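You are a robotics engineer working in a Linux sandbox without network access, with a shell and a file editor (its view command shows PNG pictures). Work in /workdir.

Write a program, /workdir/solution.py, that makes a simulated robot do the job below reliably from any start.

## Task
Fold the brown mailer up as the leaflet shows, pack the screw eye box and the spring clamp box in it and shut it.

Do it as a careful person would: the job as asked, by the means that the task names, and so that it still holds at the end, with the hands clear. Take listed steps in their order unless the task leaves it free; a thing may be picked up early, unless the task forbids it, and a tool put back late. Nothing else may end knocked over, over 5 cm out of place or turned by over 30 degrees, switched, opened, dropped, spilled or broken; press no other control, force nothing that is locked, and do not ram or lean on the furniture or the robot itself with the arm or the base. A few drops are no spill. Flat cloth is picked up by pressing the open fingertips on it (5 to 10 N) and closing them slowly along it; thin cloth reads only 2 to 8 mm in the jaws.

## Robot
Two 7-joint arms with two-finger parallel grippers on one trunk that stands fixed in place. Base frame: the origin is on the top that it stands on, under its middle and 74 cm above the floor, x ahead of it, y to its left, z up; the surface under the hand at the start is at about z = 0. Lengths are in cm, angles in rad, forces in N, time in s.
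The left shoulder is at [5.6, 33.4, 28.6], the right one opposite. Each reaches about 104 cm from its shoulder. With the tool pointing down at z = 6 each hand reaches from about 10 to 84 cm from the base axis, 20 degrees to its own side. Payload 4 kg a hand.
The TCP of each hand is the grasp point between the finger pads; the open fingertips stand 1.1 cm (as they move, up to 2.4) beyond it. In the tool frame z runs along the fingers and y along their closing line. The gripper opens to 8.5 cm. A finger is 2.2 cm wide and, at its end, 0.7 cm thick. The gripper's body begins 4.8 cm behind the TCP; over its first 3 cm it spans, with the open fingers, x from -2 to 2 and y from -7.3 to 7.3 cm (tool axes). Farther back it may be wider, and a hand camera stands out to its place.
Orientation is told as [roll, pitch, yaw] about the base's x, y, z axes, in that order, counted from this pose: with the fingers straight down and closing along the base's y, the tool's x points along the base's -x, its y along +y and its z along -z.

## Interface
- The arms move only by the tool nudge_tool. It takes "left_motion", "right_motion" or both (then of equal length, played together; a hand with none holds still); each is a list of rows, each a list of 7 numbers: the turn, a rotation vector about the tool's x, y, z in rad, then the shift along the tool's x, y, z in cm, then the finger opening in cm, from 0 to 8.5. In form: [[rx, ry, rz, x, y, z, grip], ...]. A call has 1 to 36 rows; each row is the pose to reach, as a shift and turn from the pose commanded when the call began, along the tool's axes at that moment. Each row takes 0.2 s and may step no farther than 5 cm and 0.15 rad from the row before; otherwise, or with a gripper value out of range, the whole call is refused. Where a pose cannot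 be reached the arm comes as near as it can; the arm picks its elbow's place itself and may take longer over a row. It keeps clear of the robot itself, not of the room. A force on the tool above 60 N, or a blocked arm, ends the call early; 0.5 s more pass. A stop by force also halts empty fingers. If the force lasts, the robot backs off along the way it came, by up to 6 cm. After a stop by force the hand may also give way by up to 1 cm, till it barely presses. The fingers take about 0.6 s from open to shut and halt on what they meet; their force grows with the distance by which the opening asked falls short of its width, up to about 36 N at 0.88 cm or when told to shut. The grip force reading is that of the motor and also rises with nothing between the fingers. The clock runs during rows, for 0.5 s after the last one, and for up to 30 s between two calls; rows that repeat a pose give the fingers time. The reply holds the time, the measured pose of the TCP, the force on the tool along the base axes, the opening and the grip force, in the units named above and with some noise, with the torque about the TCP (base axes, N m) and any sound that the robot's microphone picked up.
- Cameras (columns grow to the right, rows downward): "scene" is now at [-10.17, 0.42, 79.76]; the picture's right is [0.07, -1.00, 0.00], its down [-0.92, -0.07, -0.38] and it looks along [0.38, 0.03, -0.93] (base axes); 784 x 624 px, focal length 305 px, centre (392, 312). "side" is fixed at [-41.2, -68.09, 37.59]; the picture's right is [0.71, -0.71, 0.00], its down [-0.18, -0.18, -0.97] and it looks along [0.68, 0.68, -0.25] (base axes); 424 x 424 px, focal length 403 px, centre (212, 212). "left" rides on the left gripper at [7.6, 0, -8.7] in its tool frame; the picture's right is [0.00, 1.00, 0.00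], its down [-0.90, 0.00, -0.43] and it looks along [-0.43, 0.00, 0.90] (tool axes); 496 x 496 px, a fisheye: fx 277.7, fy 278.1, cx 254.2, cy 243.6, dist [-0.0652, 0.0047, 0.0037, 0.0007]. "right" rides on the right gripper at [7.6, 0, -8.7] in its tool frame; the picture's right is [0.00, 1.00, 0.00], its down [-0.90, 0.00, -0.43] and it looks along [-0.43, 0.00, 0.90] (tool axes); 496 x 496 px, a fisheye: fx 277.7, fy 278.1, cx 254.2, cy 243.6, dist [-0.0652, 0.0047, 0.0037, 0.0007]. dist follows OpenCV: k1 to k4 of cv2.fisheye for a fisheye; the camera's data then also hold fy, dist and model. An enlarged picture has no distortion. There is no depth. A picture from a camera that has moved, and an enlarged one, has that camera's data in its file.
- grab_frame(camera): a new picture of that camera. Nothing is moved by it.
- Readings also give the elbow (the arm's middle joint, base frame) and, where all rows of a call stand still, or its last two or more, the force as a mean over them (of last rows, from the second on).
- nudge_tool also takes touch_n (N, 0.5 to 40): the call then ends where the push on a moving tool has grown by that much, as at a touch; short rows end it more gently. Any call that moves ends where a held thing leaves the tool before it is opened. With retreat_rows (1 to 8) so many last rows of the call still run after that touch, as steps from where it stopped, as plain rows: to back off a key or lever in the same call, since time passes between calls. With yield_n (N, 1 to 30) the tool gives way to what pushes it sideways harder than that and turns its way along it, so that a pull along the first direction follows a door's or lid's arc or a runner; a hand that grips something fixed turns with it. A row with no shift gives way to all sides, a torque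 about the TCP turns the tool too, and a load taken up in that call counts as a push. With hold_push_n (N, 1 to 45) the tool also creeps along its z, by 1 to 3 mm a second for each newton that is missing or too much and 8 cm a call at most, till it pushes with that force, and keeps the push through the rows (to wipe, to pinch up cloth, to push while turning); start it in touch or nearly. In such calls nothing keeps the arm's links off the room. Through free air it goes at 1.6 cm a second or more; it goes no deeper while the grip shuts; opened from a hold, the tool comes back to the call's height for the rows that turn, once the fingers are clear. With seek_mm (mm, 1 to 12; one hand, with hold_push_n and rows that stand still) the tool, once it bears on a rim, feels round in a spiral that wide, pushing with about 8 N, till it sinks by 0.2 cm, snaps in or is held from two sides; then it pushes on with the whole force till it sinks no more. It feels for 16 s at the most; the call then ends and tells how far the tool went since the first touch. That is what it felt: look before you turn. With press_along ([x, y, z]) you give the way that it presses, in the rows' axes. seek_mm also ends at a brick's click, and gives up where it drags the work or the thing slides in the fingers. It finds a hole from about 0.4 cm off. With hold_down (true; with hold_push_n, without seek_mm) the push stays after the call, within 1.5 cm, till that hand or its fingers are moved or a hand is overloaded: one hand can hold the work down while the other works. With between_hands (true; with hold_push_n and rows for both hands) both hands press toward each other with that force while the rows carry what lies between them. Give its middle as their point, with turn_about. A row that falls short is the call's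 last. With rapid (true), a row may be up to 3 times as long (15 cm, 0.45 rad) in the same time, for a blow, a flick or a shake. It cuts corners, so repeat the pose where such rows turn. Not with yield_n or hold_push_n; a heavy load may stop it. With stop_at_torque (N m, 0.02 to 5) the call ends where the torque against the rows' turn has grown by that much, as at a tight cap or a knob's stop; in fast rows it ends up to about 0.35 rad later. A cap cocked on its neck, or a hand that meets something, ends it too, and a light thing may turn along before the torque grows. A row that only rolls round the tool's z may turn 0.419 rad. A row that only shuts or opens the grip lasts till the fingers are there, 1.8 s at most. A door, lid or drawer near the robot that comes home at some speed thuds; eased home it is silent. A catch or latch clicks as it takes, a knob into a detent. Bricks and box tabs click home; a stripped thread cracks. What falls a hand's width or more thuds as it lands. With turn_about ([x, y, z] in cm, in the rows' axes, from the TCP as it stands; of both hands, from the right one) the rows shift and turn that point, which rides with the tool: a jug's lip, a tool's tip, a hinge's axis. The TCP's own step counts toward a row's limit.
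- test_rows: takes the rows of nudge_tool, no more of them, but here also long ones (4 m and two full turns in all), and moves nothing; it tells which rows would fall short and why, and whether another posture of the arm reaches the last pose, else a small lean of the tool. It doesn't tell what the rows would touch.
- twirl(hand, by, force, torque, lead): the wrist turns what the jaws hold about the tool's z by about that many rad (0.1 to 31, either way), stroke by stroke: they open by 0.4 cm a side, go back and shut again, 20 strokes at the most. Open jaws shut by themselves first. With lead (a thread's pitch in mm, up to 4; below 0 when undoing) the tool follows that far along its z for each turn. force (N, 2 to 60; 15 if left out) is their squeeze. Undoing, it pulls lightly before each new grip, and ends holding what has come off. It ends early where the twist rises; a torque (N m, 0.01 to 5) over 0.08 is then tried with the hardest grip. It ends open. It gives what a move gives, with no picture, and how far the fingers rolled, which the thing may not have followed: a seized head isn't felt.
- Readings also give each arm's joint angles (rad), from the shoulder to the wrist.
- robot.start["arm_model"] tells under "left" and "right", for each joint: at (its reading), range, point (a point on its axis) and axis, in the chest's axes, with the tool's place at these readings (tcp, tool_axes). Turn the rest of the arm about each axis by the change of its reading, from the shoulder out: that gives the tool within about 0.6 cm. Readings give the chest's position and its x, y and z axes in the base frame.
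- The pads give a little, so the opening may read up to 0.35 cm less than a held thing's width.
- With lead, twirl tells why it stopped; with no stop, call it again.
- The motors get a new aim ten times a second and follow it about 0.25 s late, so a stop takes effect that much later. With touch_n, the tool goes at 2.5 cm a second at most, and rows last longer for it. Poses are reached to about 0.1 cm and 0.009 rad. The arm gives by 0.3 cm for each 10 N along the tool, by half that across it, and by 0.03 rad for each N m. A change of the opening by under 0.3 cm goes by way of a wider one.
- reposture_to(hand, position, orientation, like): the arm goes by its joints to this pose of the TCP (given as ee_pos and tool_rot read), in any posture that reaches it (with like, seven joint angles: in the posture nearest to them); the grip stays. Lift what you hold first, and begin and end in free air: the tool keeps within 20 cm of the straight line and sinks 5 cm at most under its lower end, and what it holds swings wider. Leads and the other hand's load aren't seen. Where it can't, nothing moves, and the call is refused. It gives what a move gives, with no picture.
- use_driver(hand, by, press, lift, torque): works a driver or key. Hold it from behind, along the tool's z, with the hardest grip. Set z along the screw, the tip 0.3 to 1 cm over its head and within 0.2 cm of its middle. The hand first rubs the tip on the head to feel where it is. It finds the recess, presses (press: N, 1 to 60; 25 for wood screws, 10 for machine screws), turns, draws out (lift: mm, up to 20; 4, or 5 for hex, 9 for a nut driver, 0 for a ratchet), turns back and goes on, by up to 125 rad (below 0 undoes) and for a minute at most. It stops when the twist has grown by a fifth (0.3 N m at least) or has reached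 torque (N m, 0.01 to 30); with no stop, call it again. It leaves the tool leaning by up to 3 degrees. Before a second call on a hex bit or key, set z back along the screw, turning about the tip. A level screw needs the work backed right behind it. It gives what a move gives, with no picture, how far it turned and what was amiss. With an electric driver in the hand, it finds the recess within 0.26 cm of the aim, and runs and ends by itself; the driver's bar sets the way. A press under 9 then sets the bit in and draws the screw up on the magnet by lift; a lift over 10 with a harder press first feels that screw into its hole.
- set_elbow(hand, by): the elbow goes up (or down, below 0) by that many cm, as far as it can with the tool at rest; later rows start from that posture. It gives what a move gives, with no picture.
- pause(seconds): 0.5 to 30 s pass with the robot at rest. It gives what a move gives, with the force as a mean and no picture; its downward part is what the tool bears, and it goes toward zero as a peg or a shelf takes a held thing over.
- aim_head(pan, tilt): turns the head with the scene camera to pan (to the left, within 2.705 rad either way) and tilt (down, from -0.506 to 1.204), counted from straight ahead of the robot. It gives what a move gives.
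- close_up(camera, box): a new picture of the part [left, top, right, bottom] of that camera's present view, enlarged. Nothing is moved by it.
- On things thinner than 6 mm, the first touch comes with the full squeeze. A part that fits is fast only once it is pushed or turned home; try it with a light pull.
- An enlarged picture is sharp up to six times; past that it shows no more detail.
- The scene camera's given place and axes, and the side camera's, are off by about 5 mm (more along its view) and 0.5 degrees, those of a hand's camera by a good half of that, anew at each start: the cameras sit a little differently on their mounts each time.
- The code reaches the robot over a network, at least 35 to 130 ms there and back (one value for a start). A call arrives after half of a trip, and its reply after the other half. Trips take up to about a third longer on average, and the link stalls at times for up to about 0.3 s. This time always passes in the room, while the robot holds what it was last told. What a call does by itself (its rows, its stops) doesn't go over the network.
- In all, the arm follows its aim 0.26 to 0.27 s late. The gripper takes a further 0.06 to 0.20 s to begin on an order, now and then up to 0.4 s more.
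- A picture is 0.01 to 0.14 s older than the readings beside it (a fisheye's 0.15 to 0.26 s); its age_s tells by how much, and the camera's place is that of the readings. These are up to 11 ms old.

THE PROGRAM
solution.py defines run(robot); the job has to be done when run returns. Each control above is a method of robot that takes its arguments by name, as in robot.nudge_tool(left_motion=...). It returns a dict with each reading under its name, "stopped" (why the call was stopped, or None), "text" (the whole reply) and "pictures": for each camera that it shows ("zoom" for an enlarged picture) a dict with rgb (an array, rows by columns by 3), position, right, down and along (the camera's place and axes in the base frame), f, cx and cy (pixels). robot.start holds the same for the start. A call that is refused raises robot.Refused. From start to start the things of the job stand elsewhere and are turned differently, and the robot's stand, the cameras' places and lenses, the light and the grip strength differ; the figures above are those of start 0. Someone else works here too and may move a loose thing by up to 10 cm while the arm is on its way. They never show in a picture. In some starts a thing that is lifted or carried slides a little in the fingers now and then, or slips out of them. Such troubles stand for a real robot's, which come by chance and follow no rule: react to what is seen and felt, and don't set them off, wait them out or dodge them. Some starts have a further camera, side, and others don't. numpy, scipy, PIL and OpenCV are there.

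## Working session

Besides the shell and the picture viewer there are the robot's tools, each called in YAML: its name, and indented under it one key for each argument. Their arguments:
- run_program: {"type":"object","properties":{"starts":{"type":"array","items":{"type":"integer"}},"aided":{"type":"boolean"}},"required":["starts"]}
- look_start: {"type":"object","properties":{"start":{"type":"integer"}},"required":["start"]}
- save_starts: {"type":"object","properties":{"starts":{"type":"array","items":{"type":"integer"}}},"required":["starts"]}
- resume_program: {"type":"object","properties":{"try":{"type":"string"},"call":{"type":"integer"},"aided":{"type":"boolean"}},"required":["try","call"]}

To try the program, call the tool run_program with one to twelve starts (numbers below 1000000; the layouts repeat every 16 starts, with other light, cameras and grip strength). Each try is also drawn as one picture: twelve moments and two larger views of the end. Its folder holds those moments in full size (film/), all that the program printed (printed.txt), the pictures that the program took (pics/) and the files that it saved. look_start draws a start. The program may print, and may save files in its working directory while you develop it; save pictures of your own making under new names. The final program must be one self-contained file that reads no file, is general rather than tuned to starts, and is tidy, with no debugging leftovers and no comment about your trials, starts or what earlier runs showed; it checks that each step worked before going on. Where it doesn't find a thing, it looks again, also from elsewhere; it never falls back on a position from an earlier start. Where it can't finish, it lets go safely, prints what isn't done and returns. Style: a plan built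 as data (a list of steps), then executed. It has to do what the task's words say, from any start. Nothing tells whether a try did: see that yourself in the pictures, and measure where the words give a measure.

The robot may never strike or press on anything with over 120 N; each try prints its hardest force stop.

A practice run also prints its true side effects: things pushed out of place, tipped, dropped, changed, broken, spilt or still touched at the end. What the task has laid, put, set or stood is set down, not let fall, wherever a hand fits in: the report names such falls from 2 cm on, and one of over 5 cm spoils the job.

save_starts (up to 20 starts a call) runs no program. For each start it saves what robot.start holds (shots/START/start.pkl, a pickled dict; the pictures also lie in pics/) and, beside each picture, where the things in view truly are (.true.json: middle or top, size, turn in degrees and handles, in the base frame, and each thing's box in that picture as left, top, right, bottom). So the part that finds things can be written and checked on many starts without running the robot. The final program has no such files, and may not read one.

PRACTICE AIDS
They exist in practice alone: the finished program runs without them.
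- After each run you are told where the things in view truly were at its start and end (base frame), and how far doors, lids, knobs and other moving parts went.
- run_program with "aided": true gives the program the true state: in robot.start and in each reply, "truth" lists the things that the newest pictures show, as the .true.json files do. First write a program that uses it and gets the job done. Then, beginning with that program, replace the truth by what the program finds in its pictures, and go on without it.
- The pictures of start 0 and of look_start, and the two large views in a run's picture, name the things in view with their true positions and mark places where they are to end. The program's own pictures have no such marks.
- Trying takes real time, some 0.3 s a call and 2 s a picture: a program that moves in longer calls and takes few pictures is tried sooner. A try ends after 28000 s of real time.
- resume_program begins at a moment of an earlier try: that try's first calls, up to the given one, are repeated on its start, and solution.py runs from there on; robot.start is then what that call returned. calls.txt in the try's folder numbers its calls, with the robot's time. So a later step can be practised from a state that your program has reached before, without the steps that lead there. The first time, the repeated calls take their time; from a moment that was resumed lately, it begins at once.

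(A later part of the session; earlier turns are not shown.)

```bash
cd /workdir && sed -n '/^def rollin/,$p' st.py | cut -c1-300 | head -14; for r in 039 041 042 043; do echo == $r; tail -14 runs/${r}_start2/printed.txt | cut -c1-170 | grep -i "OW\|WT\|click\|g0\|g1" | tail -7; done
```

```text
def rollin(b,h,sg):
    R=T(-90,0,-7)
    for S in(((8.3,9.2,0),(6.3,8.2,0),(4.8,6.7,0),(5.2,6.6,5),(5.2,4.8,5),(5.2,3.2,4.6),(5.8,2.4,3.7),(7,2.2,2.5),(8,2.2,1.5),(8.6,2.2,0.7),(8.6,2.2,0.7)),):
        b.move(**{h:[((sg*(q+g/2),-0.9,z),R,g) for q,z,g in S]},v=2); b.angles()
    b.move(**{h:[((sg*8.95,-0.9,2.2),R,2.5)]*2+[((sg*8.95,-0.9,7.5),),((sg*8.9,0.5,7.5),T(-90,0,-12),0)]},quiet=True)
    b.move(**{h:[((sg*8.9,0.5,6.4),),((sg*8.9,0.5,5.4),),((sg*8.9,0.5,5.4),),((sg*8.9,0.5,8),)]},v=1); b.angles()
def click(b,h,sg):
    R=T(-90,0,-7); M=lambda W,**k:b.move(**{h:W},**k)
    M([((sg*8.95,-0.9,2.2),R,0)]*2); b.angles()
    M([((sg*8.95,-0.9,2.2),R,2.5)]*2+[((sg*8.95,-0.9,7.5),),((sg*8.9,0.5,7.5),T(-90,0,-12),0)],quiet=True)
    M([((sg*8.9,0.5,6.4),),((sg*8.9,0.5,5.4),),((sg*8.9,0.5,5.4),),((sg*8.9,0.5,8),)],v=1); b.angles()
def wingwp(sg,e,lam=0):
    k='LR'[sg>0]+'LW'; d=I(e,[0,160],[3.9,3.3]); p=A(sg*(8.2+d*cosd(e)+1.3*sind(e)),5.4-d*sind(e)+1.3*cosd(e)-4.5*sind(lam),10)
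    return fit((p,T(-90,sg*I(e,[30,100],[19,0]),-I(e,[0,40,80,160],[-4,4,14,16])),0),k,(-sg*sind(e),-cosd(e),0),**{k:e,'BW':90,'L':lam})
== 039
  >  [31.0, 15.0, 0.2] 90.0 0 BW=82 FW=90 LBE=91 LFE=89 LIW=49 LLW=6 LOW=88 LWT=81 L=1 RFE=-11 ROW=1 RWT=1
  >  [31.1, 15.0, 0.2] 90.0 0 BW=82 FW=90 LBE=92 LFE=89 LIW=58 LLW=6 LOW=89 LWT=83 L=1 RFE=-11 ROW=1 RWT=1
  >  [31.0, 15.1, 0.2] 90.0 0 BW=83 FW=90 LBE=92 LFE=90 LIW=73 LLW=6 LOW=90 LWT=83 L=1 RFE=-11 ROW=1 RWT=1
#26 t=232.4 R [-8.71 -0.95  2.26] e[ 0.04 -0.05  0.06] F[1.1 0.7 0.9] g1.72
  >  [31.1, 15.0, 0.2] 90.0 1 BW=83 FW=90 LBE=89 LFE=89 LIW=89 LLW=6 LOW=89 LWT=80 L=1 RFE=-11 ROW=1 RWT=1
#27 t=234.0 R [-9.   -0.94  2.3 ] e[-0.05 -0.04  0.1 ] F[-0.6  0.2  3.4] g0.93
  >  [31.1, 15.0, 0.2] 90.0 0 BW=83 FW=90 LBE=90 LFE=90 LIW=110 LLW=6 LOW=90 LWT=70 RBE=-23 RFE=-11 ROW=1 RWT=1
== 041
#9 t=252.6 R [-3.02  8.89 23.85] e[-0.02 -0.11 -0.15] F[-0.8 -0.2 -0.3] g0.01
  >  [31.0, 15.0, 0.3] 90.0 1 BW=89 FW=90 LFE=90 LIW=98 L=1 RBE=-23 RFE=-11 RIW=1 RLW=1 ROW=1 RWT=1
#11 t=255.8 R [-8.64  0.62  7.93] e[ 0.16 -0.38 -0.07] F[ 0.3 -0.6  0.6] g0.01
#12 t=257.3 R [-8.59  0.67  6.05] e[ 0.21 -0.33  0.75] F[-3.2  0.6 15.2] g0.01
  >  [31.0, 15.1, 0.2] 90.0 0 BW=89 FW=90 LFE=90 LIW=97 LLW=6 LOW=90 LWT=82 L=1 RBE=-23 RFE=-11 ROW=1 RWT=1
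#13 t=258.1 R [-8.64  0.7   7.91] e[ 0.16 -0.3  -0.09] F[-0.3  0.7 -0.3] g0.01
  >  [31.1, 15.0, 0.3] 90.0 1 BW=89 FW=90 LFE=90 LIW=97 LLW=6 LOW=90 LWT=82 L=1 RFE=-11 ROW=1 RWT=1
== 042
#20 t=294.4 L [10.83 -0.25  9.3 ] e[ 0.13 -0.05  0.14] F[ 0.   0.  -0.8] g0.0
  >  [31.0, -13.0, 0.4] 90.0 1 BW=89 FW=90 LFE=90 LIW=98 LOW=90 LWT=82 RBE=89 RFE=89 RIW=6 RLW=1 ROW=84 RWT=7
#21 t=298.1 L [ 8.86 -0.89  2.26] e[-0.09  0.01  0.06] F[-2.2  0.5  3.9] g1.62
  >  [31.1, -12.9, 0.2] 90.0 1 BW=89 FW=89 LFE=90 LIW=98 LOW=90 LWT=82 RBE=89 RFE=89 RIW=91 RLW=1 ROW=89 RWT=78
#23 t=302.9 L [9.   0.58 7.96] e[ 0.1   0.08 -0.04] F[ 0.5 -0.2 -0.6] g0.0
  >  [31.0, -13.0, 0.4] 90.0 1 FW=90 LFE=90 LIW=98 LOW=90 LWT=82 L=1 RBE=86 RFE=86 RIW=52 RLW=1 ROW=49 RWT=50
#25 t=306.1 R [ 7.66 -0.02  1.28] e[-0.14  0.38 -0.12] F[-0.6 -0.1 -0.4] g0.29
== 043
#3 t=304.4 L [9.01 0.53 7.93] e[ 0.11  0.03 -0.07] F[0.7 0.6 0.1] g0.01
  >  [31.0, -13.0, 0.3] 90.0 1 BW=89 FW=90 LIW=98 LOW=90 LWT=82 L=1 RBE=90 RFE=90 RIW=97 RLW=1 ROW=90 RWT=82
#5 t=308.0 L [12.15  3.6   9.78] e[ 0.23  0.23 -0.22] F[1.9 2.9 0.6] g0.01
#7 t=309.4 L [10.1   1.42 10.58] e[ 0.54 -0.42  0.58] F[20.5 -0.2 18.3] g0.01
   ! stopped in row 3 (left hand): the force on the tool passed its limit at 63 N (the readings are from after the stop); the commanded pose is now the measured one
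#9 t=310.9 L [ 7.45  2.01 11.53] e[0. 0. 0.] F[1.9 0.2 0.8] g0.01
#11 t=313.2 L [ 7.59  2.06 11.47] e[ 0.13  0.05 -0.07] F[ 1.9 -1.   3.1] g0.01 R [-6.78 -4.78  1.64] e[-1.24  0.57  0.37] F[-1.4  2.4  2. ] g0.34
```

```bash
cd /workdir && ls && wc -l src/*.py && cat mk lg dr && cat src/a_base.py
```

```text
__pycache__
close050.py
dev.py
dr
dry.py
e1.py
ed.py
geo.py
last
lg
lib.py
mk
off.py
old
pics
rect0.py
runs
shots
solution.py
src
st.py
start0
t1.py
t2.py
t3.py
t4.py
t5.py
t6.py
tops.py
v
vw.py
  181 src/a_base.py
  273 src/b_vision.py
   91 src/c_arm.py
  335 src/d_stages.py
  238 src/e_planner.py
  178 src/f_motion.py
  290 src/g_job.py
 1586 total
#!/bin/bash
# ./mk final | ./mk [LAST_RANK] [MAX_TROUBLES] [stateN.pkl to resume from]
if [ "$1" = final ]; then cat src/*.py > solution.py; else (cat src/*.py; echo "LAST_RANK=${1:-9}; MAX_TROUBLES=${2:-1}; STATE='$([ -n "$3" ] && base64 -w0 $3)'"; cat dev.py $X) > solution.py; fi
python3 -m py_compile solution.py; date +%T
#!/bin/bash
# ./lg START [N lines] : tail of newest log for that start
d=$(ls -d runs/*_start$1 | sort -V | tail -1); echo $d; tail -${2:-12} $d/log.txt | sed -E 's/np\.(int64|float32|float64)//g; s/ +/ /g; s/\[ /[/g; s/ \]/]/g; s/\((0\.[0-9]{2})[0-9]*\)/\1/' | cut -c1-${3:-170}
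#!/bin/bash
export OMP_NUM_THREADS=1 OPENBLAS_NUM_THREADS=1; echo "$@" | xargs -n1 -P2 sh -c 'python3 dry.py $0 2>&1 | cat'
"""Fold a roll-end mailer with two hands, pack two small boxes in it and shut it.

Lengths are in cm and angles in degrees. The mailer's frame has its origin under the middle of
its floor, u along the front wall, v toward the lid and z up. A pose is (x, y, yaw).
"""
import itertools
import re
from collections import namedtuple

import cv2
import numpy as np
from scipy import ndimage
from scipy.spatial import cKDTree
from scipy.spatial.transform import Rotation


class Trouble(Exception):
    """A step did not have its effect."""


# ---------------------------------------------------------------- geometry

def vec(*values):
    return np.array(values, float)


def sin(a):
    return np.sin(np.radians(a))


def cos(a):
    return np.cos(np.radians(a))


def wrap(a):
    return (a + 180) % 360 - 180


def norm(v):
    return np.linalg.norm(v, axis=-1)


def unit(v):
    return v / np.maximum(norm(v), 1e-9)[..., None]


def dot(a, b):
    return (a * b).sum(-1)


def heading(v):
    return np.degrees(np.arctan2(v[..., 1], v[..., 0]))


def turn(rotvec):
    return Rotation.from_rotvec(rotvec, degrees=True).as_matrix()


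def rx(a):
    return turn([a, 0, 0])


def ry(a):
    return turn([0, a, 0])


def rz(a):
    c, s, zero = cos(a), sin(a), np.zeros(np.shape(a))
    return np.stack([c, -s, zero, s, c, zero, zero, zero, zero + 1], -1).reshape(*np.shape(a), 3, 3)


def to_world(pose, points):
    """Points (n, 3) of a thing at one pose (3,) or at many (m, 3)."""
    pose, points = np.asarray(pose, float), np.asarray(points, float)
    moved = points @ np.swapaxes(rz(pose[..., 2]), -1, -2)
    origin = pose * [1, 1, 0]
    return moved + (origin[:, None] if pose.ndim > 1 else origin)


def to_local(pose, points):
    return (points - pose * [1, 1, 0]) @ rz(pose[2])


def along_outline(corners, pitch, trim=0.0):
    """Points on a closed outline, and the direction of the outline at each."""
    points, directions = [], []
    for a, b in zip(corners, np.roll(corners, -1, 0)):
        length = norm(b - a)
        if length > 2 * trim:
            for s in np.linspace(trim, length - trim, int((length - 2 * trim) / pitch) + 2):
                points.append(a + unit(b - a) * s)
                directions.append(unit(b - a))
    return np.array(points), np.array(directions)


UP = vec(0, 0, 1)

# ---------------------------------------------------------------- the things

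CARD = 0.3
Panel = namedtuple("Panel", "parent hinge axis outline")


def rectangle(u0, u1, v0, v1):
    return [(u0, v0), (u1, v0), (u1, v1), (u0, v1)]


def blank_panels():
    """Each panel turns on a crease of the same name. The floor tips up while the lid outweighs it."""
    panels = {
        "floor": Panel("table", (0, 5.4), (-1, 0), rectangle(-9.3, 9.3, -5.4, 5.4)),
        "front": Panel("floor", (0, -5.4), (-1, 0), rectangle(-9, 9, -10.8, -5.4)),
        "back": Panel("floor", (0, 5.4), (1, 0), rectangle(-9, 9, 5.4, 10.9)),
        "lid": Panel("back", (0, 10.9), (1, 0), rectangle(-8.2, 8.2, 10.9, 21.3)),
        "flap": Panel("lid", (0, 21.3), (1, 0), [(-7.7, 21.3), (7.7, 21.3), (7.7, 24.3), (7.1, 25.4),
                                                 (6, 26), (-6, 26), (-7.1, 25.4), (-7.7, 24.3)]),
    }
    ear = np.array([(9, 5.7), (13.85, 5.7), (13.85, 9.1), (11.4, 10.5), (9, 10.6)])
    wing = [(8.2, 11.1), (9.5, 11.4), (10.5, 12.2), (12.7, 15.5), (12.7, 18.9), (8.2, 20.5)]
    inner = [(15.5, -5.1), (20.6, -4.8), (20.6, -3.8), (20.9, -3.8), (20.9, -1.85), (20.6, -1.85)]
    inner += [(u, -v) for u, v in inner[::-1]]
    for s in (1, -1):
        for name, parent, u, outline in (
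                ("front ear", "front", 9, ear * [1, -1]), ("back ear", "back", 9, ear), ("wing", "lid", 8.2, wing),
                ("outer", "floor", 9.3, rectangle(9.3, 14.8, -5.5, 5.5)),
                ("top", ("outer", s), 14.8, rectangle(14.8, 15.5, -5.3, 5.3)), ("inner", ("top", s), 15.5, inner)):
            panels[name, s] = Panel(parent, (s * u, 0), (0, -s), np.array(outline) * [s, 1])
    return panels


PANELS = blank_panels()
CREASES = list(PANELS)
MAILER = "mailer"
BOXES = {"screw eye box": (9.2, 4.6, 2.0), "spring clamp box": (7.6, 4.2, 1.8)}


def panel_frames(folds):
    """The turn and the shift of each panel, with the creases at these angles."""
    frames = {"table": (np.eye(3), np.zeros(3))}
    for name, own in zip(CREASES, turn([vec(*PANELS[name].axis, 0) * folds.get(name, 0) for name in CREASES])):
        rotation, shift = frames[PANELS[name].parent]
        hinge = vec(*PANELS[name].hinge, CARD / 2)
        frames[name] = rotation @ own, shift + rotation @ (hinge - own @ hinge)
    return frames


def level(outline, z):
    return np.c_[outline, np.full(len(outline), z)]


def face(panel, corners):
    """A panel's name, a coarse outline, and fine outline points with their neighbours ahead and within."""
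    points, directions = along_outline(corners, 0.7, 0.5)
    inward = corners.mean(0) - points
    inward = unit(inward - directions * dot(inward, directions)[:, None])
    return panel, along_outline(corners, 1.5)[0], np.array([points, points + directions, points + inward])


def box_faces(length, width, height):
    low, high = (level(rectangle(-length / 2, length / 2, -width / 2, width / 2), z) for z in (0, height))
    return [face("table", high)] + [face("table", np.array([low[i - 1], low[i], high[i], high[i - 1]])) for i in range(4)]


FACES = {MAILER: [face(name, level(panel.outline, z)) for name, panel in PANELS.items() for z in (0, CARD)],
         **{name: box_faces(*size) for name, size in BOXES.items()}}


class Shape:
    """The outlines of a thing in its own frame."""

    def __init__(self, name, folds):
        self.name, self.folds = name, folds
        frames = panel_frames(folds)
        parts = [[points @ frames[panel][0].T + frames[panel][1] for points in both] for panel, *both in FACES[name]]
        self.outlines = [outline for outline, _ in parts]
        self.cloud = np.vstack(self.outlines)
        self.edge, ahead, within = np.concatenate([fine for _, fine in parts], 1)
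        self.tangent, self.inward = ahead - self.edge, within - self.edge

    def bent(self, folds):
        return Shape(self.name, {**self.folds, **folds})
```

```bash
cd /workdir && cat src/d_stages.py
```

```text
# ---------------------------------------------------------------- the job as steps
#
# A stage is written for a "work" hand on the mailer's +u side and a "hold" hand on its -u side.
# cast() mirrors it where needed and gives the two roles to the left and the right hand.

Step = namedtuple("Step", "action paths options")
Stage = namedtuple("Stage", "steps folds sweep held_before held_after")
Task = namedtuple("Task", "rank name stage choices")


def step(action, work=(), hold=(), **options):
    paths = {"work": work, "hold": hold}
    return Step(action, {role: [p] if isinstance(p, Stance) else p for role, p in paths.items() if p}, options)


def cast(steps, work_hand, side=1):
    hands = {"work": work_hand, "hold": OTHER[work_hand]}
    return [Step(action, {hands[role]: [mirrored(s, side) for s in path] for role, path in paths.items()}, options)
            for action, paths, options in steps]


def above(s, z):
    return shifted(s, UP * (z - s.tip[2]))


def opened(s, grip):
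    return shifted(s, grip=grip)


def card_points(*states):
    """Points on the card as its creases go through these states."""
    between = [{name: a.get(name, 0) * (1 - t) + b[name] * t for name in b}
               for a, b in zip(states, states[1:]) for t in (0.2, 0.45, 0.7)]
    points = np.vstack([Shape(MAILER, folds).cloud for folds in (*states, *between)])
    points = points[np.argsort(-norm(points))]
    return points[np.unique(np.rint(points / 3), axis=0, return_index=True)[1]]


def rolled_points(points, side, pivot, angle):
    about = vec(-side * pivot, 0, 0)
    return about + (points - about) @ ry(side * angle)


def wall_grip(high=False):
    """The pinch on the front wall by which the mailer is held and carried; high, it clears the contents."""
    return stance((-5.5, -5.4, 3 if high else 1.4), tool(180))


def rolled_grip(pivot, angle):
    return swung(wall_grip(), ry(-angle), vec(-pivot, 0, 0))


def take_wall(high):
    grip = wall_grip(high)
    wide = shifted(grip, (0, -1.8, 0), grip=7.5)
    return [step("reach", hold=above(wide, 9)),
            step("look"),
            step("move", hold=[above(wide, 9), wide, opened(grip, 2.5), opened(grip, 2), grip, grip]),
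            step("take", hold=grip)]


def leave_wall(high):
    grip = wall_grip(high)
    wide = shifted(grip, (0, -1.5, 0), grip=5)
    return [step("move", hold=[opened(grip, 1.3)] * 4 + [wide, above(wide, 9)]), step("leave")]


def front_wall(folds, side, lean):
    """One stroke pries the wall's edge off the table by friction, a second gets under it."""
    def pad(angle, radius, lift=0.0, u=-2.5, tilt=6):
        edge = vec(u, -5.4 - radius * cos(angle), lift + radius * sin(angle))
        return stance(edge + rx(tilt) @ vec(0, 1.75, 0), tool(180, 0, -tilt), 3.5)

    floor, grip = stance((1.8, 3, CARD + 1.1 * sin(lean)), tool(0, lean), 6.5), wall_grip()
    steps = [
        step("reach", work=above(floor, 4), hold=pad(0, 6.3, 4)),
        step("look"),
        step("move", work=above(floor, 1.5), hold=pad(0, 6.3, 0.8)),
        step("press", work=floor, force=37),
        step("press", work=floor, force=5, way=(0, -1, 0), bearing=True),
        step("press", hold=pad(0, 6.1), force=2.5),
        step("find_edge", hold=pad(0, 5.3), force=14, way=(0, 1, 0)),
        step("move", hold=[pad(a, 5.3 + 0.3 * sin(a)) for a in range(4, 45, 4)], pace=1, bearing=True),
        step("move", hold=[pad(35, 5), pad(25, 6.5), pad(0, 6.3, 0.8, tilt=12), pad(0, 6.3, 0.2, -5.5, 17)]
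             + [pad(a, 4.6, -1.1, -5.5, 17) for a in range(15, 86, 10)], pace=1.5),
        step("move", hold=[shifted(grip, (0, 0.6, 0), grip=3), opened(grip, 1.2), grip, grip], pace=1.5),
        step("move", work=above(floor, 9)),
        step("take", hold=grip),
    ]
    return Stage(steps, {**folds, "front": 48}, card_points(folds, {**folds, "front": 90}), False, True)


def back_wall(folds, side):
    """The blank is rolled till a wing stands clear; lifted by that wing, floor and back wall rise in turn."""
    def pad(floor, wall, depth=1.8, push=0.2):
        slope = floor + wall
        lean, grip = np.interp(slope, [45, 80], [18, 4]), np.interp(slope, [20, 60], [8.5, 5])
        edge = vec(10.2, -5.4 - push, 0.15) + rx(floor) @ vec(0, 10.8, 0) + rx(slope) @ vec(0, 14.8, 0)
        return stance(edge - rx(-lean) @ vec(0, grip / 2, depth), tool(0, 0, lean), grip)

    near = pad(7, 0, push=-1.5)
    steps = [
        step("reach", work=above(near, 9)),
        step("look"),
        step("move", work=above(near, 9), hold=rolled_grip(14, 9)),
        step("move", work=[near, pad(7, 0)], pace=1.5),
        step("move", work=[pad(12, 0), pad(18, 0)], hold=[rolled_grip(14, 5), wall_grip()], pace=2),
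        step("move", work=[pad(25, 0), pad(32, 3), pad(38, 6, 2, 0.1)]
             + [pad(43, a, 2.2, 0) for a in (13, 20, 28, 36, 44, 52)], pace=2),
        step("wait", seconds=1.5),
        step("move", work=[pad(43, 35, 2.2, 0), pad(30, 27, 2, -0.5), pad(15, 22, 2, -1), pad(0, 20, 1.5, -2),
                           above(pad(0, 20, 1.5, -2), 14)], pace=3),
    ]
    lifted = [vec(0, -5.4, 0) + (card_points({**folds, "front": 90 + a, "back": a}) + [0, 5.4, 0]) @ rx(-a)
              for a in (12, 28, 45)]
    sweep = np.vstack(lifted + [rolled_points(card_points(folds), side, 14, 9)])
    return Stage(steps, {**folds, "front": 79, "back": 9, "floor": 7}, sweep, True, True)


def creases(folds, side):
    """Both walls are pressed far over, so that they spring back to upright and no farther."""
    def behind(wall, angle, radius):
        v = 5.4 + radius * cos(angle) + 0.15 * sin(angle) + np.interp(angle, [90, 135], [1.25, 0.65])
        return stance((3, wall * v, 0.15 + radius * sin(angle) - 0.15 * cos(angle)), tool(0))

    def under_flap(angle, gap=0.0):
        """The fingers lie aslant under the flap's side edge; as it rises they go round its corner and upright."""
        u, radius, lean = (np.interp(angle, (50, 60, 70, 78, 87), values) for values in (
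            (7.7, 7.7, 7.1, 6, 4), (17.8, 18.9, 20, 20.6, 20.4), (35, 35, 30, 17, 0)))
        edge = vec(u + gap, 5.4, 0.15) + rx(angle) @ vec(0, radius, -0.15)
        return stance(edge + (0, 1.25 * sin(angle), 0) + ry(lean) @ vec(1.1, 0, -2.4), tool(0, lean))

    far_side = stance((-19.2, 0, CARD + 0.1), tool(180, -7), 6)
    steps = [
        step("reach", work=above(under_flap(11.5, 2.5), 7), hold=above(far_side, 4)),
        step("look"),
        step("move", work=under_flap(11.5, 2.5), hold=above(far_side, 1.3)),
        step("press", hold=far_side, force=25),
        step("move", work=[under_flap(11.5), under_flap(16, -0.2)], pace=1.2),
        step("move", work=[under_flap(a, -0.3) for a in (24, 33, 42, 50, 60, 70, 78, 87)]
             + [behind(1, a, 17.5) for a in (97, 108, 120, 128)] + [behind(1, 133, 12), behind(1, 134, 6)], pace=3),
        step("move", work=[behind(1, a, 6) for a in (141, 148, 155, 162)], pace=0.4),
        step("wait", seconds=3),
        step("move", work=[behind(1, 134, 6), behind(1, 131, 12)]
             + [behind(1, a, 17.5) for a in (126, 112, 100, 88, 74)]
             + [stance((3, v, z), tool(0)) for v, z in ((12, 23), (-9, 23), (-9, 3.5))]
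             + [behind(-1, a, np.interp(a, [90, 130], [3.5, 4.6])) for a in (90, 105, 120, 134)], pace=3.5),
        step("move", work=[behind(-1, a, 4.6) for a in (144, 154, 164)], pace=0.4),
        step("wait", seconds=2),
        step("move", work=[behind(-1, a, 4.4) for a in (130, 110, 90, 70)] + [stance((3, -9, 9), tool(0))], pace=3),
        step("move", hold=above(far_side, 9)),
    ]
    ears_bent = {(ear, s): -12 for ear in ("front ear", "back ear") for s in (1, -1)}
    flat = {**folds, "floor": 0}
    sweep = card_points(flat, {**flat, "back": 90}, {**flat, "back": 160})
    return Stage(steps, {**flat, "front": 87, "back": 88, **ears_bent}, sweep, False, False)


def ears(folds, side):
    """The back ear is drawn round under the wing by an open finger, the front ear pushed by the shut ones."""
    back = [stance(tip, tool(*angles), grip) for tip, angles, grip in (
        ((17.8, 5.7, 1.6), (30, 17, 6), 8.5), ((15.5, 5.1, 1.2), (32, 18, 6), 8.5), ((13.9, 1.3, 1.3), (10, 18, 4), 8),
        ((11.6, 0.4, 1.4), (-18, 18, -2), 6), ((9.6, 0.5, 1.6), (-50, 12, -11), 4.5), ((7.2, 1.4, 1.5), (-85, 4, -16), 4),
        ((5, 1.7, 1.2), (-90, 0, -17), 4), ((3.7, 3.05, 1.1), (-90, 0, -22), 4))]
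    front = [stance((u, v, 2.4), tool(-90, 8)) for u, v in (
        (11.4, -8.4), (12.6, -5.8), (12.6, -4.4), (11.8, -3), (10.3, -2), (8.9, -1.7), (7.3, -2.1), (6.2, -3))]
    steps = [
        step("reach", work=above(back[0], 8)),
        step("look"),
        step("move", work=[above(back[0], 8)] + back, pace=2),
        step("wait", seconds=1.5),
        step("move", work=[back[-2], back[-3], shifted(back[-3], (0, -2.5, 5)), above(front[0], 7.4), front[0]]),
        step("move", work=front[1:], pace=2),
        step("wait", seconds=1.5),
        step("move", work=[front[-2], front[-3], above(front[-3], 9)]),
    ]
    after = {**folds, ("front ear", side): 87, ("back ear", side): 87}
    return Stage(steps, after, card_points(folds), True, True)


def side_wall(folds, side):
    """The mailer is rolled to get under the wall's edge; the wall is raised, rolled in, pinched and pressed home."""
    def ramp(u, z, lean=25, gap=0.0):
        axes = tool(-90, lean, -5)
        return stance(vec(u, -0.4, z) + 2.3 * axes[:, 2] + ry(lean) @ vec(1.25 + gap, 0, 0), axes)

    def raised(angle):
        edge = ry(-angle) @ vec(11.3, 0, -0.15)
        return ramp(9.3 + edge[0], 0.25 + edge[2], np.interp(angle, [30, 80], [25, 0]))

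    def astride(inner, z, grip):
        return stance((inner + grip / 2, -0.9, z), tool(-90, 0, -7), grip)

    pivot = 9.4 if ("outer", -side) in folds else 20.6
    roll = np.degrees(np.arcsin(6 / (20.6 + pivot)))
    near, pinch, top = ramp(20.3, 5.4, gap=1.2), astride(8.95, 2.2, 0), stance((8.9, 0.5, 6.05), tool(-90, 0, -12))
    steps = [
        step("reach", work=shifted(near, (1, 0, 4))),
        step("look"),
        step("move", work=[shifted(near, (1, 0, 2)), near], hold=rolled_grip(pivot, roll), pace=2),
        step("move", work=ramp(20.3, 5.4)),
        step("move", work=[ramp(19.9, 5.5), raised(30)], hold=[rolled_grip(pivot, roll / 2), wall_grip()]),
        step("move", work=[raised(a) for a in (45, 60, 75, 90)], pace=2.5),
        step("move", work=[astride(*row) for row in (
            (8.3, 9.2, 0), (6.3, 8.2, 0), (4.8, 6.7, 0), (5.2, 6.6, 5), (5.2, 4.8, 5), (5.2, 3.2, 4.6), (5.8, 2.4, 3.7),
            (7, 2.2, 2.5), (8, 2.2, 1.5), (8.6, 2.2, 0.7))] + [pinch] * 3, pace=2),
        step("move", work=[opened(pinch, 2.5)] * 3 + [above(opened(pinch, 2.5), 7.5), above(top, 7.5), above(top, 6.8)]),
        step("press", work=top, force=14),
        step("move", work=above(top, 9)),
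        step("listen", sound="click"),
    ]
    after = {**folds, ("outer", side): 90, ("top", side): 90, ("inner", side): 90}
    sweep = np.vstack([card_points(folds, {**folds, ("outer", side): 90}),
                       rolled_points(card_points(folds), side, pivot, roll)])
    return Stage(steps, after, sweep, True, True)


def box_grip(name, lean, end):
    """A grip across a small box, in its frame; the camera and the lean are toward this end."""
    offset = 1.4 if lean < 25 else 0
    grip = stance((offset, 0, 0.35 + 1.1 * sin(lean)), tool(0, lean), BOXES[name][1] - 1)
    return swung(grip, rz(end), vec(0, 0, 0))


def pick_box(name, grip, height):
    width = BOXES[name][1]
    wide = opened(grip, width + 2.6)
    return [step("reach", work=above(wide, 7), frame=name),
            step("look", frame=name),
            step("move", work=[above(wide, 4), wide], frame=name, pace=2.5),
            step("move", work=[opened(grip, width + 0.6), grip, grip], frame=name),
            step("move", work=above(grip, height), frame=name, pace=2),
            step("take", work=grip, frame=name)]


def pack(folds, side, name, u, lean):
    """The two boxes lie side by side, each from the front wall to the back wall."""
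    down = shifted(placed(box_grip(name, lean, 0), vec(u, 0.2, -90)), CARD * UP)
    over, free = shifted(down, (0, -0.2, 0)), opened(down, BOXES[name][1] + 0.6)
    steps = [
        step("reach", work=shifted(down, (0, -2.5, 8))),
        step("look"),
        step("move", work=[shifted(over, 7 * UP), shifted(over, 2 * UP), shifted(down, 0.1 * UP)], pace=1.2),
        step("leave"),
        step("move", work=[free] * 3 + [shifted(free, (0, -0.5, 8))], pace=2),
    ]
    return Stage(steps, folds, card_points(folds), False, False)


LID_HINGE = vec(0, 5.4, 5.65)


def on_lid(s, lid):
    """A stance given from the hinge of the upright lid, with the lid tilted forward."""
    return shifted(swung(s, rx(lid), vec(0, 0, 0)), LID_HINGE)


def flap(folds, side):
    """The flap is pinched from the side and turned; it keeps enough spring to hold the lid shut."""
    def pinch(angle, grip=0.0, draw=0):
        s = swung(stance((4, 0, 12.7), tool(0, 55), grip), rx(angle), vec(0, 0, 10.4))
        return shifted(on_lid(s, 0), draw=draw)

    steps = [
        step("reach", work=pinch(0, 6, 7)),
        step("look"),
        step("move", work=[pinch(0, 6, 7), pinch(0, 6), pinch(0, 2), pinch(0), pinch(0)]),
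        step("feel", work=pinch(0), what="flap"),
        step("move", work=[pinch(a) for a in range(14, 113, 14)]),
        step("wait", seconds=1.5),
        step("move", work=[pinch(a) for a in range(98, -19, -29)] + [pinch(0, 3)] * 3 + [pinch(0, 3, 7)]),
    ]
    return Stage(steps, {**folds, "flap": 2}, card_points(folds), True, True)


def shut(folds, side):
    """Both hands fold the wings in and tilt the lid; one then lowers it while the other guides the flap in."""
    def wing(angle, lid=0, grip=0.0, draw=0.0):
        s = swung(stance((10.8, 0, 5.8), tool(0), grip), rz(-angle), vec(8.2, 0, 0))
        return shifted(on_lid(s, lid), draw=draw)

    def both(action, path, **options):
        return step(action, work=path, hold=[mirrored(s) for s in path], **options)

    def on_top(lid, gap=0.0):
        touched = LID_HINGE + rx(lid) @ vec(-3.5, 0.15 + gap, np.interp(lid, [70, 90], [7, 9]))
        return stance(touched + [0, 1.1, 0.1], tool(-90, -12))

    def guide(v, z):
        return stance((4, v - 1.1, z), tool(-90, 12))

    drawn = wing(90, 42, 2.5, 4.2)
    away = [wing(90, 42, 2.5)] * 3 + [drawn, shifted(drawn, (4.5, 0, 0.5), grip=1)]
    steps = [
        both("reach", [wing(0, 0, 4.5, 6)]),
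        step("look"),
        both("move", [wing(0, 0, 4.5, 6), wing(0, 0, 4.5), wing(0, 0, 1.5), wing(0), wing(0)]),
        both("feel", [wing(0)], what="wing"),
        both("move", [wing(a) for a in (15, 30, 45, 60, 75, 93)]
             + [wing(93, 10), wing(93, 20), wing(92, 31), wing(90, 42)]),
        step("move", hold=[mirrored(s) for s in away] + [stance((-13, 2, 14), tool(-90, -5)), on_top(42, 2), on_top(42)],
             pace=3),
        step("move", work=away + [stance((12, -5, 19), tool(-90, 5)), guide(-3, 19)], pace=3),
        step("move", hold=[on_top(lid) for lid in (44, 46, 48, 50, 53, 58, 63, 69, 75)],
             work=[guide(*place) for place in ((-3, 16), (-4, 13), (-4.7, 10.5), (-5.3, 8.5), (-5.2, 7.2), (-4.6, 6.4),
                                               (-4.4, 6.3), (-4.5, 6.3), (-4.9, 6.3))], pace=0.8),
        step("move", work=[guide(-6.5, 7), guide(-7, 12)]),
        step("move", hold=[on_top(82), on_top(89)], pace=0.6),
        step("press", hold=on_top(90), force=7),
        step("move", hold=on_top(90, 6)),
    ]
    after = {**folds, "front": 90, "back": 90, "lid": 90, "flap": 90, ("wing", 1): 90, ("wing", -1): 90}
    return Stage(steps, after, card_points(folds), False, False)


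def choices(**options):
    return [dict(zip(options, values)) for values in itertools.product(*options.values())]


# Tasks of equal rank may be done in either order.
JOB = [
    Task(1, "raise the front wall", front_wall, choices(side=(1, -1), lean=(6, 22))),
    Task(2, "raise the back wall", back_wall, choices(side=(1, -1))),
    Task(3, "crease both walls", creases, choices(side=(1, -1))),
    Task(4, "fold in the right ears", ears, choices(side=[1])),
    Task(4, "fold in the left ears", ears, choices(side=[-1])),
    Task(5, "roll in the right wall", side_wall, choices(side=[1])),
    Task(5, "roll in the left wall", side_wall, choices(side=[-1])),
    Task(6, "pack the screw eye box", pack, choices(side=[1], name=["screw eye box"], u=[-2.7], lean=(5, 20))),
    Task(7, "pack the spring clamp box", pack, choices(side=[1], name=["spring clamp box"], u=[3.3], lean=(5, 20))),
    Task(8, "fold the flap", flap, choices(side=(1, -1))),
    Task(9, "shut the lid", shut, choices(side=(1, -1))),
]
```

```bash
cd /workdir && cat src/g_job.py
```

```text
# ---------------------------------------------------------------- carrying out

# What a hand holds, the grip in that thing's frame, and the pose at which the hand has it.
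Hold = namedtuple("Hold", "name grip pose")


class Worker:
    """Keeps track of the things and carries out steps; each action of a step is a method."""
    SETBACKS = 10

    def __init__(self, robot):
        self.robot, self.arms, self.gauge = robot, Arms(robot), Gauge()
        self.tasks, self.folds, self.poses = list(JOB), {}, {None: np.zeros(3)}
        self.room = self.card = None
        self.holds, self.bearing = {}, {}

    def work(self):
        self.survey()
        for setbacks_left in reversed(range(self.SETBACKS)):
            try:
                for action, paths, options in Planner(self.room, self.poses, self.tasks).plan(self.folds):
                    getattr(self, action)(paths, **options)
                return
            except Trouble as trouble:
                if not setbacks_left:
                    raise
                print(f"Going over it again, as {trouble}.")
                self.stand_clear()
                self.locate_all(self.pictures())

    # -- looking

    def pictures(self, cameras=CAMERAS):
        return [Picture(camera, self.robot.grab_frame(camera=camera)["pictures"][camera]) for camera in cameras]

    def survey(self):
        pictures = [Picture(camera, self.robot.start["pictures"][camera]) for camera in CAMERAS]
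        self.room = Room(pictures[:1], [ball for hand in HANDS for ball in zip(*self.arms.balls(hand))])
        self.locate(MAILER, pictures)
        self.room.map_out([to_world(self.poses[MAILER], outline) for outline in self.card.outlines])
        for name in BOXES:
            self.locate(name, pictures)

    def locate_all(self, pictures):
        for name in [MAILER] + [task.choices[0]["name"] for task in self.tasks if task.stage is pack]:
            self.locate(name, pictures)

    def holder(self, name):
        return next((hand for hand, hold in self.holds.items() if hold.name == name), None)

    def sight(self, shape, pictures):
        """The pose and shape of a thing in these pictures: where it was, or near that, or anywhere."""
        gauge, last, found = self.gauge, self.poses.get(shape.name), None
        if last is not None:
            found = gauge.fit(pictures, shape, last)
            if not found:
                near = gauge.search(pictures, shape, last, 11, 60)
                found = gauge.fit(pictures, shape, near)
                for guess in (last, near) if shape.folds else ():
                    found = found or gauge.fit(pictures, gauge.swing(pictures, shape, guess, CREASES), guess)
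        return found or gauge.find(pictures, shape, self.room, 900 if shape.name == MAILER else 40)

    def expected(self, folds):
        return Shape(MAILER, {**folds, "front": 90, "floor": 0} if self.holder(MAILER) else folds)

    def locate(self, name, pictures, shape=None):
        shape = shape or (self.expected(self.folds) if name == MAILER else Shape(name, {}))
        for views in itertools.chain([pictures], self.other_views()):
            found = self.sight(shape, views)
            if found:
                self.poses[name] = found[0]
                self.card = found[1] if name == MAILER else self.card
                return
        raise Trouble(f"the {name} is nowhere to be seen")

    def other_views(self):
        yield self.pictures()
        for bearing, hand in itertools.product((0, 50, -50, 90, -90), HANDS):
            view = from_polar(hand, vec(bearing, 36, 25, 0, 0, 0), 8.5)
            if hand not in self.holds and self.room.field is not None and Posture(hand, view).room_slack(self.room) > 2:
                if self.travel(hand, view):
                    yield self.pictures()
        for pan in (0.8, -0.8, 0.0):
            self.robot.aim_head(pan=pan, tilt=1.15)
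            yield self.pictures()

    def look(self, _, frame=MAILER):
        before = self.poses[frame]
        self.locate(frame, self.pictures())
        change = self.poses[frame] - before
        if norm(change[:2]) > 2.5 or abs(wrap(change[2])) > 10:
            raise Trouble(f"the {frame} has moved")

    # -- moving through free air

    def in_world(self, paths, frame):
        """A hand that holds the mailer keeps to the pose at which it took hold."""
        return {hand: [placed(s, self.holds[hand].pose if hand == self.holder(frame) else self.poses[frame]) for s in path]
                for hand, path in paths.items()}

    def route(self, hand, goal):
        card = cKDTree(to_world(self.poses[MAILER], self.card.cloud))
        return self.arms.route(hand, goal, self.room, card, 3 * (hand in self.holds))

    def travel(self, hand, goal):
        margin, corners = self.route(hand, goal)
        if margin < -1:
            return False
        try:
            self.arms.follow(hand, corners, goal.grip, 4.5 if hand in self.holds else 7)
        except self.robot.Refused:
            return False
        return True

    def reach(self, paths, frame=MAILER):
        """The hand with the clearer way goes first; a hand that is in the way is parked."""
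        goals = {hand: path[0] for hand, path in self.in_world(paths, frame).items()}
        waiting = sorted(goals, key=lambda hand: -self.route(hand, goals[hand])[0]) if len(goals) > 1 else list(goals)
        for _ in range(5):
            hand = waiting[0]
            if self.travel(hand, goals[hand]):
                waiting.remove(hand)
            elif OTHER[hand] not in self.holds:
                self.park(None, OTHER[hand], [goals[hand]])
                waiting = sorted(goals, key=lambda other: other != hand)
            if not waiting:
                return self.check_holds()
        raise Trouble("an arm's way is blocked")

    def park(self, _, hand, clear_of):
        """Takes a hand up and out of the way of the other one's next stances."""
        now = self.arms.polar(hand)
        spots = np.array([(bearing, distance, 25, np.clip(now[3], -twist, twist), 0, 0) for twist in (140, 0)
                          for bearing in (now[0], *range(-100, 101, 10)) for distance in (now[1], 22, 28, 36, 46)])
        parked = Posture(hand, from_polar(hand, spots, 4))
        gap = np.min([ball_gap(*parked.balls(), *Posture(OTHER[hand], s).balls())
                      for s in (*clear_of, self.arms.aim[OTHER[hand]])], 0)
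        cost = penalty(parked.room_slack(self.room) / 1.5) + penalty(gap / 3) + abs(spots - now)[:, :4] @ [0.05, 0.1, 0, 0.02]
        for spot in spots[np.argsort(cost)[:12:3]]:
            if self.travel(hand, from_polar(hand, spot, self.arms.aim[hand].grip)):
                return
        raise Trouble("an arm's way is blocked")

    # -- handling

    def move(self, paths, frame=MAILER, pace=4.0, bearing=False):
        """With bearing, the hands keep leaning as they did in the last press."""
        self.arms.play({hand: [shifted(s, self.bearing[hand]) if bearing else s for s in path]
                        for hand, path in self.in_world(paths, frame).items()}, pace)

    def press(self, paths, force, way=-UP, bearing=False):
        goals = {hand: path[0] for hand, path in self.in_world(paths, MAILER).items()}
        self.arms.press({hand: shifted(s, self.bearing[hand]) if bearing else s for hand, s in goals.items()},
                        force, rz(self.poses[MAILER][2]) @ way)
        self.bearing.update({hand: self.arms.aim[hand].tip - s.tip for hand, s in goals.items()})

    def find_edge(self, paths, force, way):
        """Presses sideways on an edge of the mailer, and takes the mailer to be where that is felt."""
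        self.press(paths, force, way, bearing=True)
        way = rz(self.poses[MAILER][2]) @ way
        for hand, (expected,) in self.in_world(paths, MAILER).items():
            beyond = way * dot(self.arms.measured(hand, expected.grip).tip - expected.tip, way)
            self.poses[MAILER], self.bearing[hand] = self.poses[MAILER] + beyond, self.bearing[hand] - beyond

    def wait(self, _, seconds):
        self.arms.wait(seconds)

    def feel(self, paths, what):
        width = BOXES[what][1] if what in BOXES else CARD
        if not all(max(0.12, width - 0.5) < self.arms.width(hand) < width + 0.4 for hand in paths):
            raise Trouble(f"the {what} is not between the fingers")

    def listen(self, _, sound):
        if sound not in self.arms.heard:
            raise Trouble(f"there was no {sound}")

    def check_holds(self):
        for hand, hold in list(self.holds.items()):
            del self.holds[hand]
            self.feel([hand], hold.name)
            self.holds[hand] = hold

    def take(self, paths, frame=MAILER):
        self.holds = {hand: Hold(frame, path[0], self.poses[frame]) for hand, path in paths.items()}
        self.check_holds()

    def leave(self, _, at=None):
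        for hold in self.holds.values():
            if at is not None:
                self.poses[hold.name] = at
        self.holds = {}

    def finish(self, _, task, folds):
        """Sees that the creases which the stage was to fold have gone most of their way."""
        ways = {crease: angle - self.folds.get(crease, 0) for crease, angle in folds.items()}
        folded = [crease for crease, way in ways.items() if way > 8 and not (crease == "front" and self.holder(MAILER))]
        shape = self.expected(folds)
        if folded:
            pictures = self.pictures()
            self.locate(MAILER, pictures, self.gauge.swing(pictures, shape, self.poses[MAILER], folded))
            if any(folds[crease] - self.card.folds[crease] > min(20, ways[crease] / 2) for crease in folded):
                raise Trouble(f'"{task.name}" did not take')
        else:
            self.card = shape
        self.tasks.remove(task)
        self.folds, self.arms.heard = folds, ""

    def carry(self, _, corners):
        hand = self.holder(MAILER)
        hold, path = self.holds[hand], []
        grip = Stance(to_local(self.poses[MAILER], self.arms.aim[hand].tip), hold.grip.axes, 0)
        pose = self.poses[MAILER] * [1, 1, 0] + [0, 0, corners[0][2] + wrap(hold.pose[2] - corners[0][2])]
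        for corner in corners[1:]:
            path += [placed(above(grip, hold.grip.tip[2] + 0.2), between)
                     for between in np.linspace(pose, corner, 2 + int(abs(corner[2] - pose[2]) / 7.5))[1:]]
            pose = corner
        path.append(above(path[-1], hold.grip.tip[2]))
        for first in range(0, len(path), 9):
            self.arms.play({hand: path[first:first + 9]}, pace=3)
            self.arms.raise_elbow(hand)
        self.poses[MAILER] = pose
        self.holds[hand] = hold._replace(pose=pose + (path[-1].tip - placed(hold.grip, pose).tip) * [1, 1, 0])
        self.check_holds()

    def drag(self, _, goal):
        """Slides the flat blank under the fingertips of both hands; it follows them by about half."""
        for _ in range(14):
            pose = self.poses[MAILER]
            lack = vec(*(goal - pose)[:2], wrap(goal[2] - pose[2]))
            size = max(norm(lack[:2]) / 6, abs(lack[2]) / 20)
            if size < 0.17:
                return
            stroke = pose + np.linspace(0, 2, 7)[:, None] * lack / max(size, 1)
            touches = self.drag_touches(stroke)
            self.reach({hand: [above(s, 4)] for hand, s in touches.items()})
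            self.press({hand: [s] for hand, s in touches.items()}, 6)
            self.arms.play({hand: [shifted(placed(s, p), self.bearing[hand]) for p in stroke]
                            + [placed(above(s, 4), stroke[-1])] for hand, s in touches.items()}, pace=2)
            self.poses[MAILER] = stroke[3]
            self.locate(MAILER, self.pictures())
        raise Trouble("the blank does not slide")

    def drag_touches(self, stroke):
        """Two stances far apart that stay on the card, and within reach, all through the stroke."""
        def on_card(u, v, _):
            return (abs(u) < 17.6 and abs(v) < 2.6) or (abs(u) < 9.6 and -7.6 < v < 18.1) or (abs(u) < 5 and 0 < v < 23)

        spots = [spot for spot in pose_grid(np.arange(-17.5, 18, 3.5), np.arange(-6, 23, 4), [CARD]) if on_card(*spot)
                 and on_card(*to_local(stroke[3], to_world(stroke[-1], spot[None])[0]))]
        options = [stance(spot, tool(camera), 4) for spot in spots for camera in range(0, 360, 60)]
        costs, balls = [], []
        for hand in HANDS:
            postures = [Posture(hand, placed(s, stroke[::3])) for s in options]
            costs.append(penalty(vec(*(p.room_slack(self.room).min() - 9 * (np.ptp(p.last_joint) > 180) for p in postures)))
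                         + abs(vec(*(p.last_joint[0] for p in postures)) - self.arms.polar(hand)[3]) / 100)
            balls.append([p.balls() for p in postures])
        tips = np.array([s.tip for s in options])
        total = costs[0][:, None] + costs[1] + penalty(norm(tips[:, None] - tips) / 4 - 3)
        for left, right in zip(*np.unravel_index(np.argsort(total, None)[:2000], total.shape)):
            if total[left, right] < 200 and ball_gap(*balls[0][left], *balls[1][right]).min() > 1.5:
                return {"left": options[left], "right": options[right]}
        raise Trouble("the blank is out of reach of one hand")

    def stand_clear(self):
        """Sets down or lets go of what the hands hold and takes them up."""
        for hand in HANDS:
            now = self.arms.measured(hand, np.clip(self.arms.width(hand), 0, 8.5))
            hold = self.holds.get(hand)
            if hold:
                now = opened(placed(hold.grip, hold.pose), now.grip)
                if hold.name in BOXES:
                    self.travel(hand, above(opened(now, hold.grip.grip), 4))
                self.arms.play({hand: [opened(now, hold.grip.grip)]}, pace=1.5)
                del self.holds[hand]
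            free = opened(now, min(now.grip + 2, 8.5) if now.grip > 0.12 else 0)
            if free.tip[2] < 22:
                self.arms.play({hand: [free] * 3 + [shifted(free, 2 * UP, draw=5)]}, pace=2)
        for hand in HANDS:
            self.park(None, hand, [])


def run(robot):
    worker = Worker(robot)
    for part in (worker.work, worker.stand_clear):
        try:
            part()
        except (Trouble, robot.Refused) as trouble:
            print(f"Stopped, as {trouble}.")
    print("Not done: " + "; ".join(task.name for task in worker.tasks) if worker.tasks else "The mailer is packed and shut.")
```

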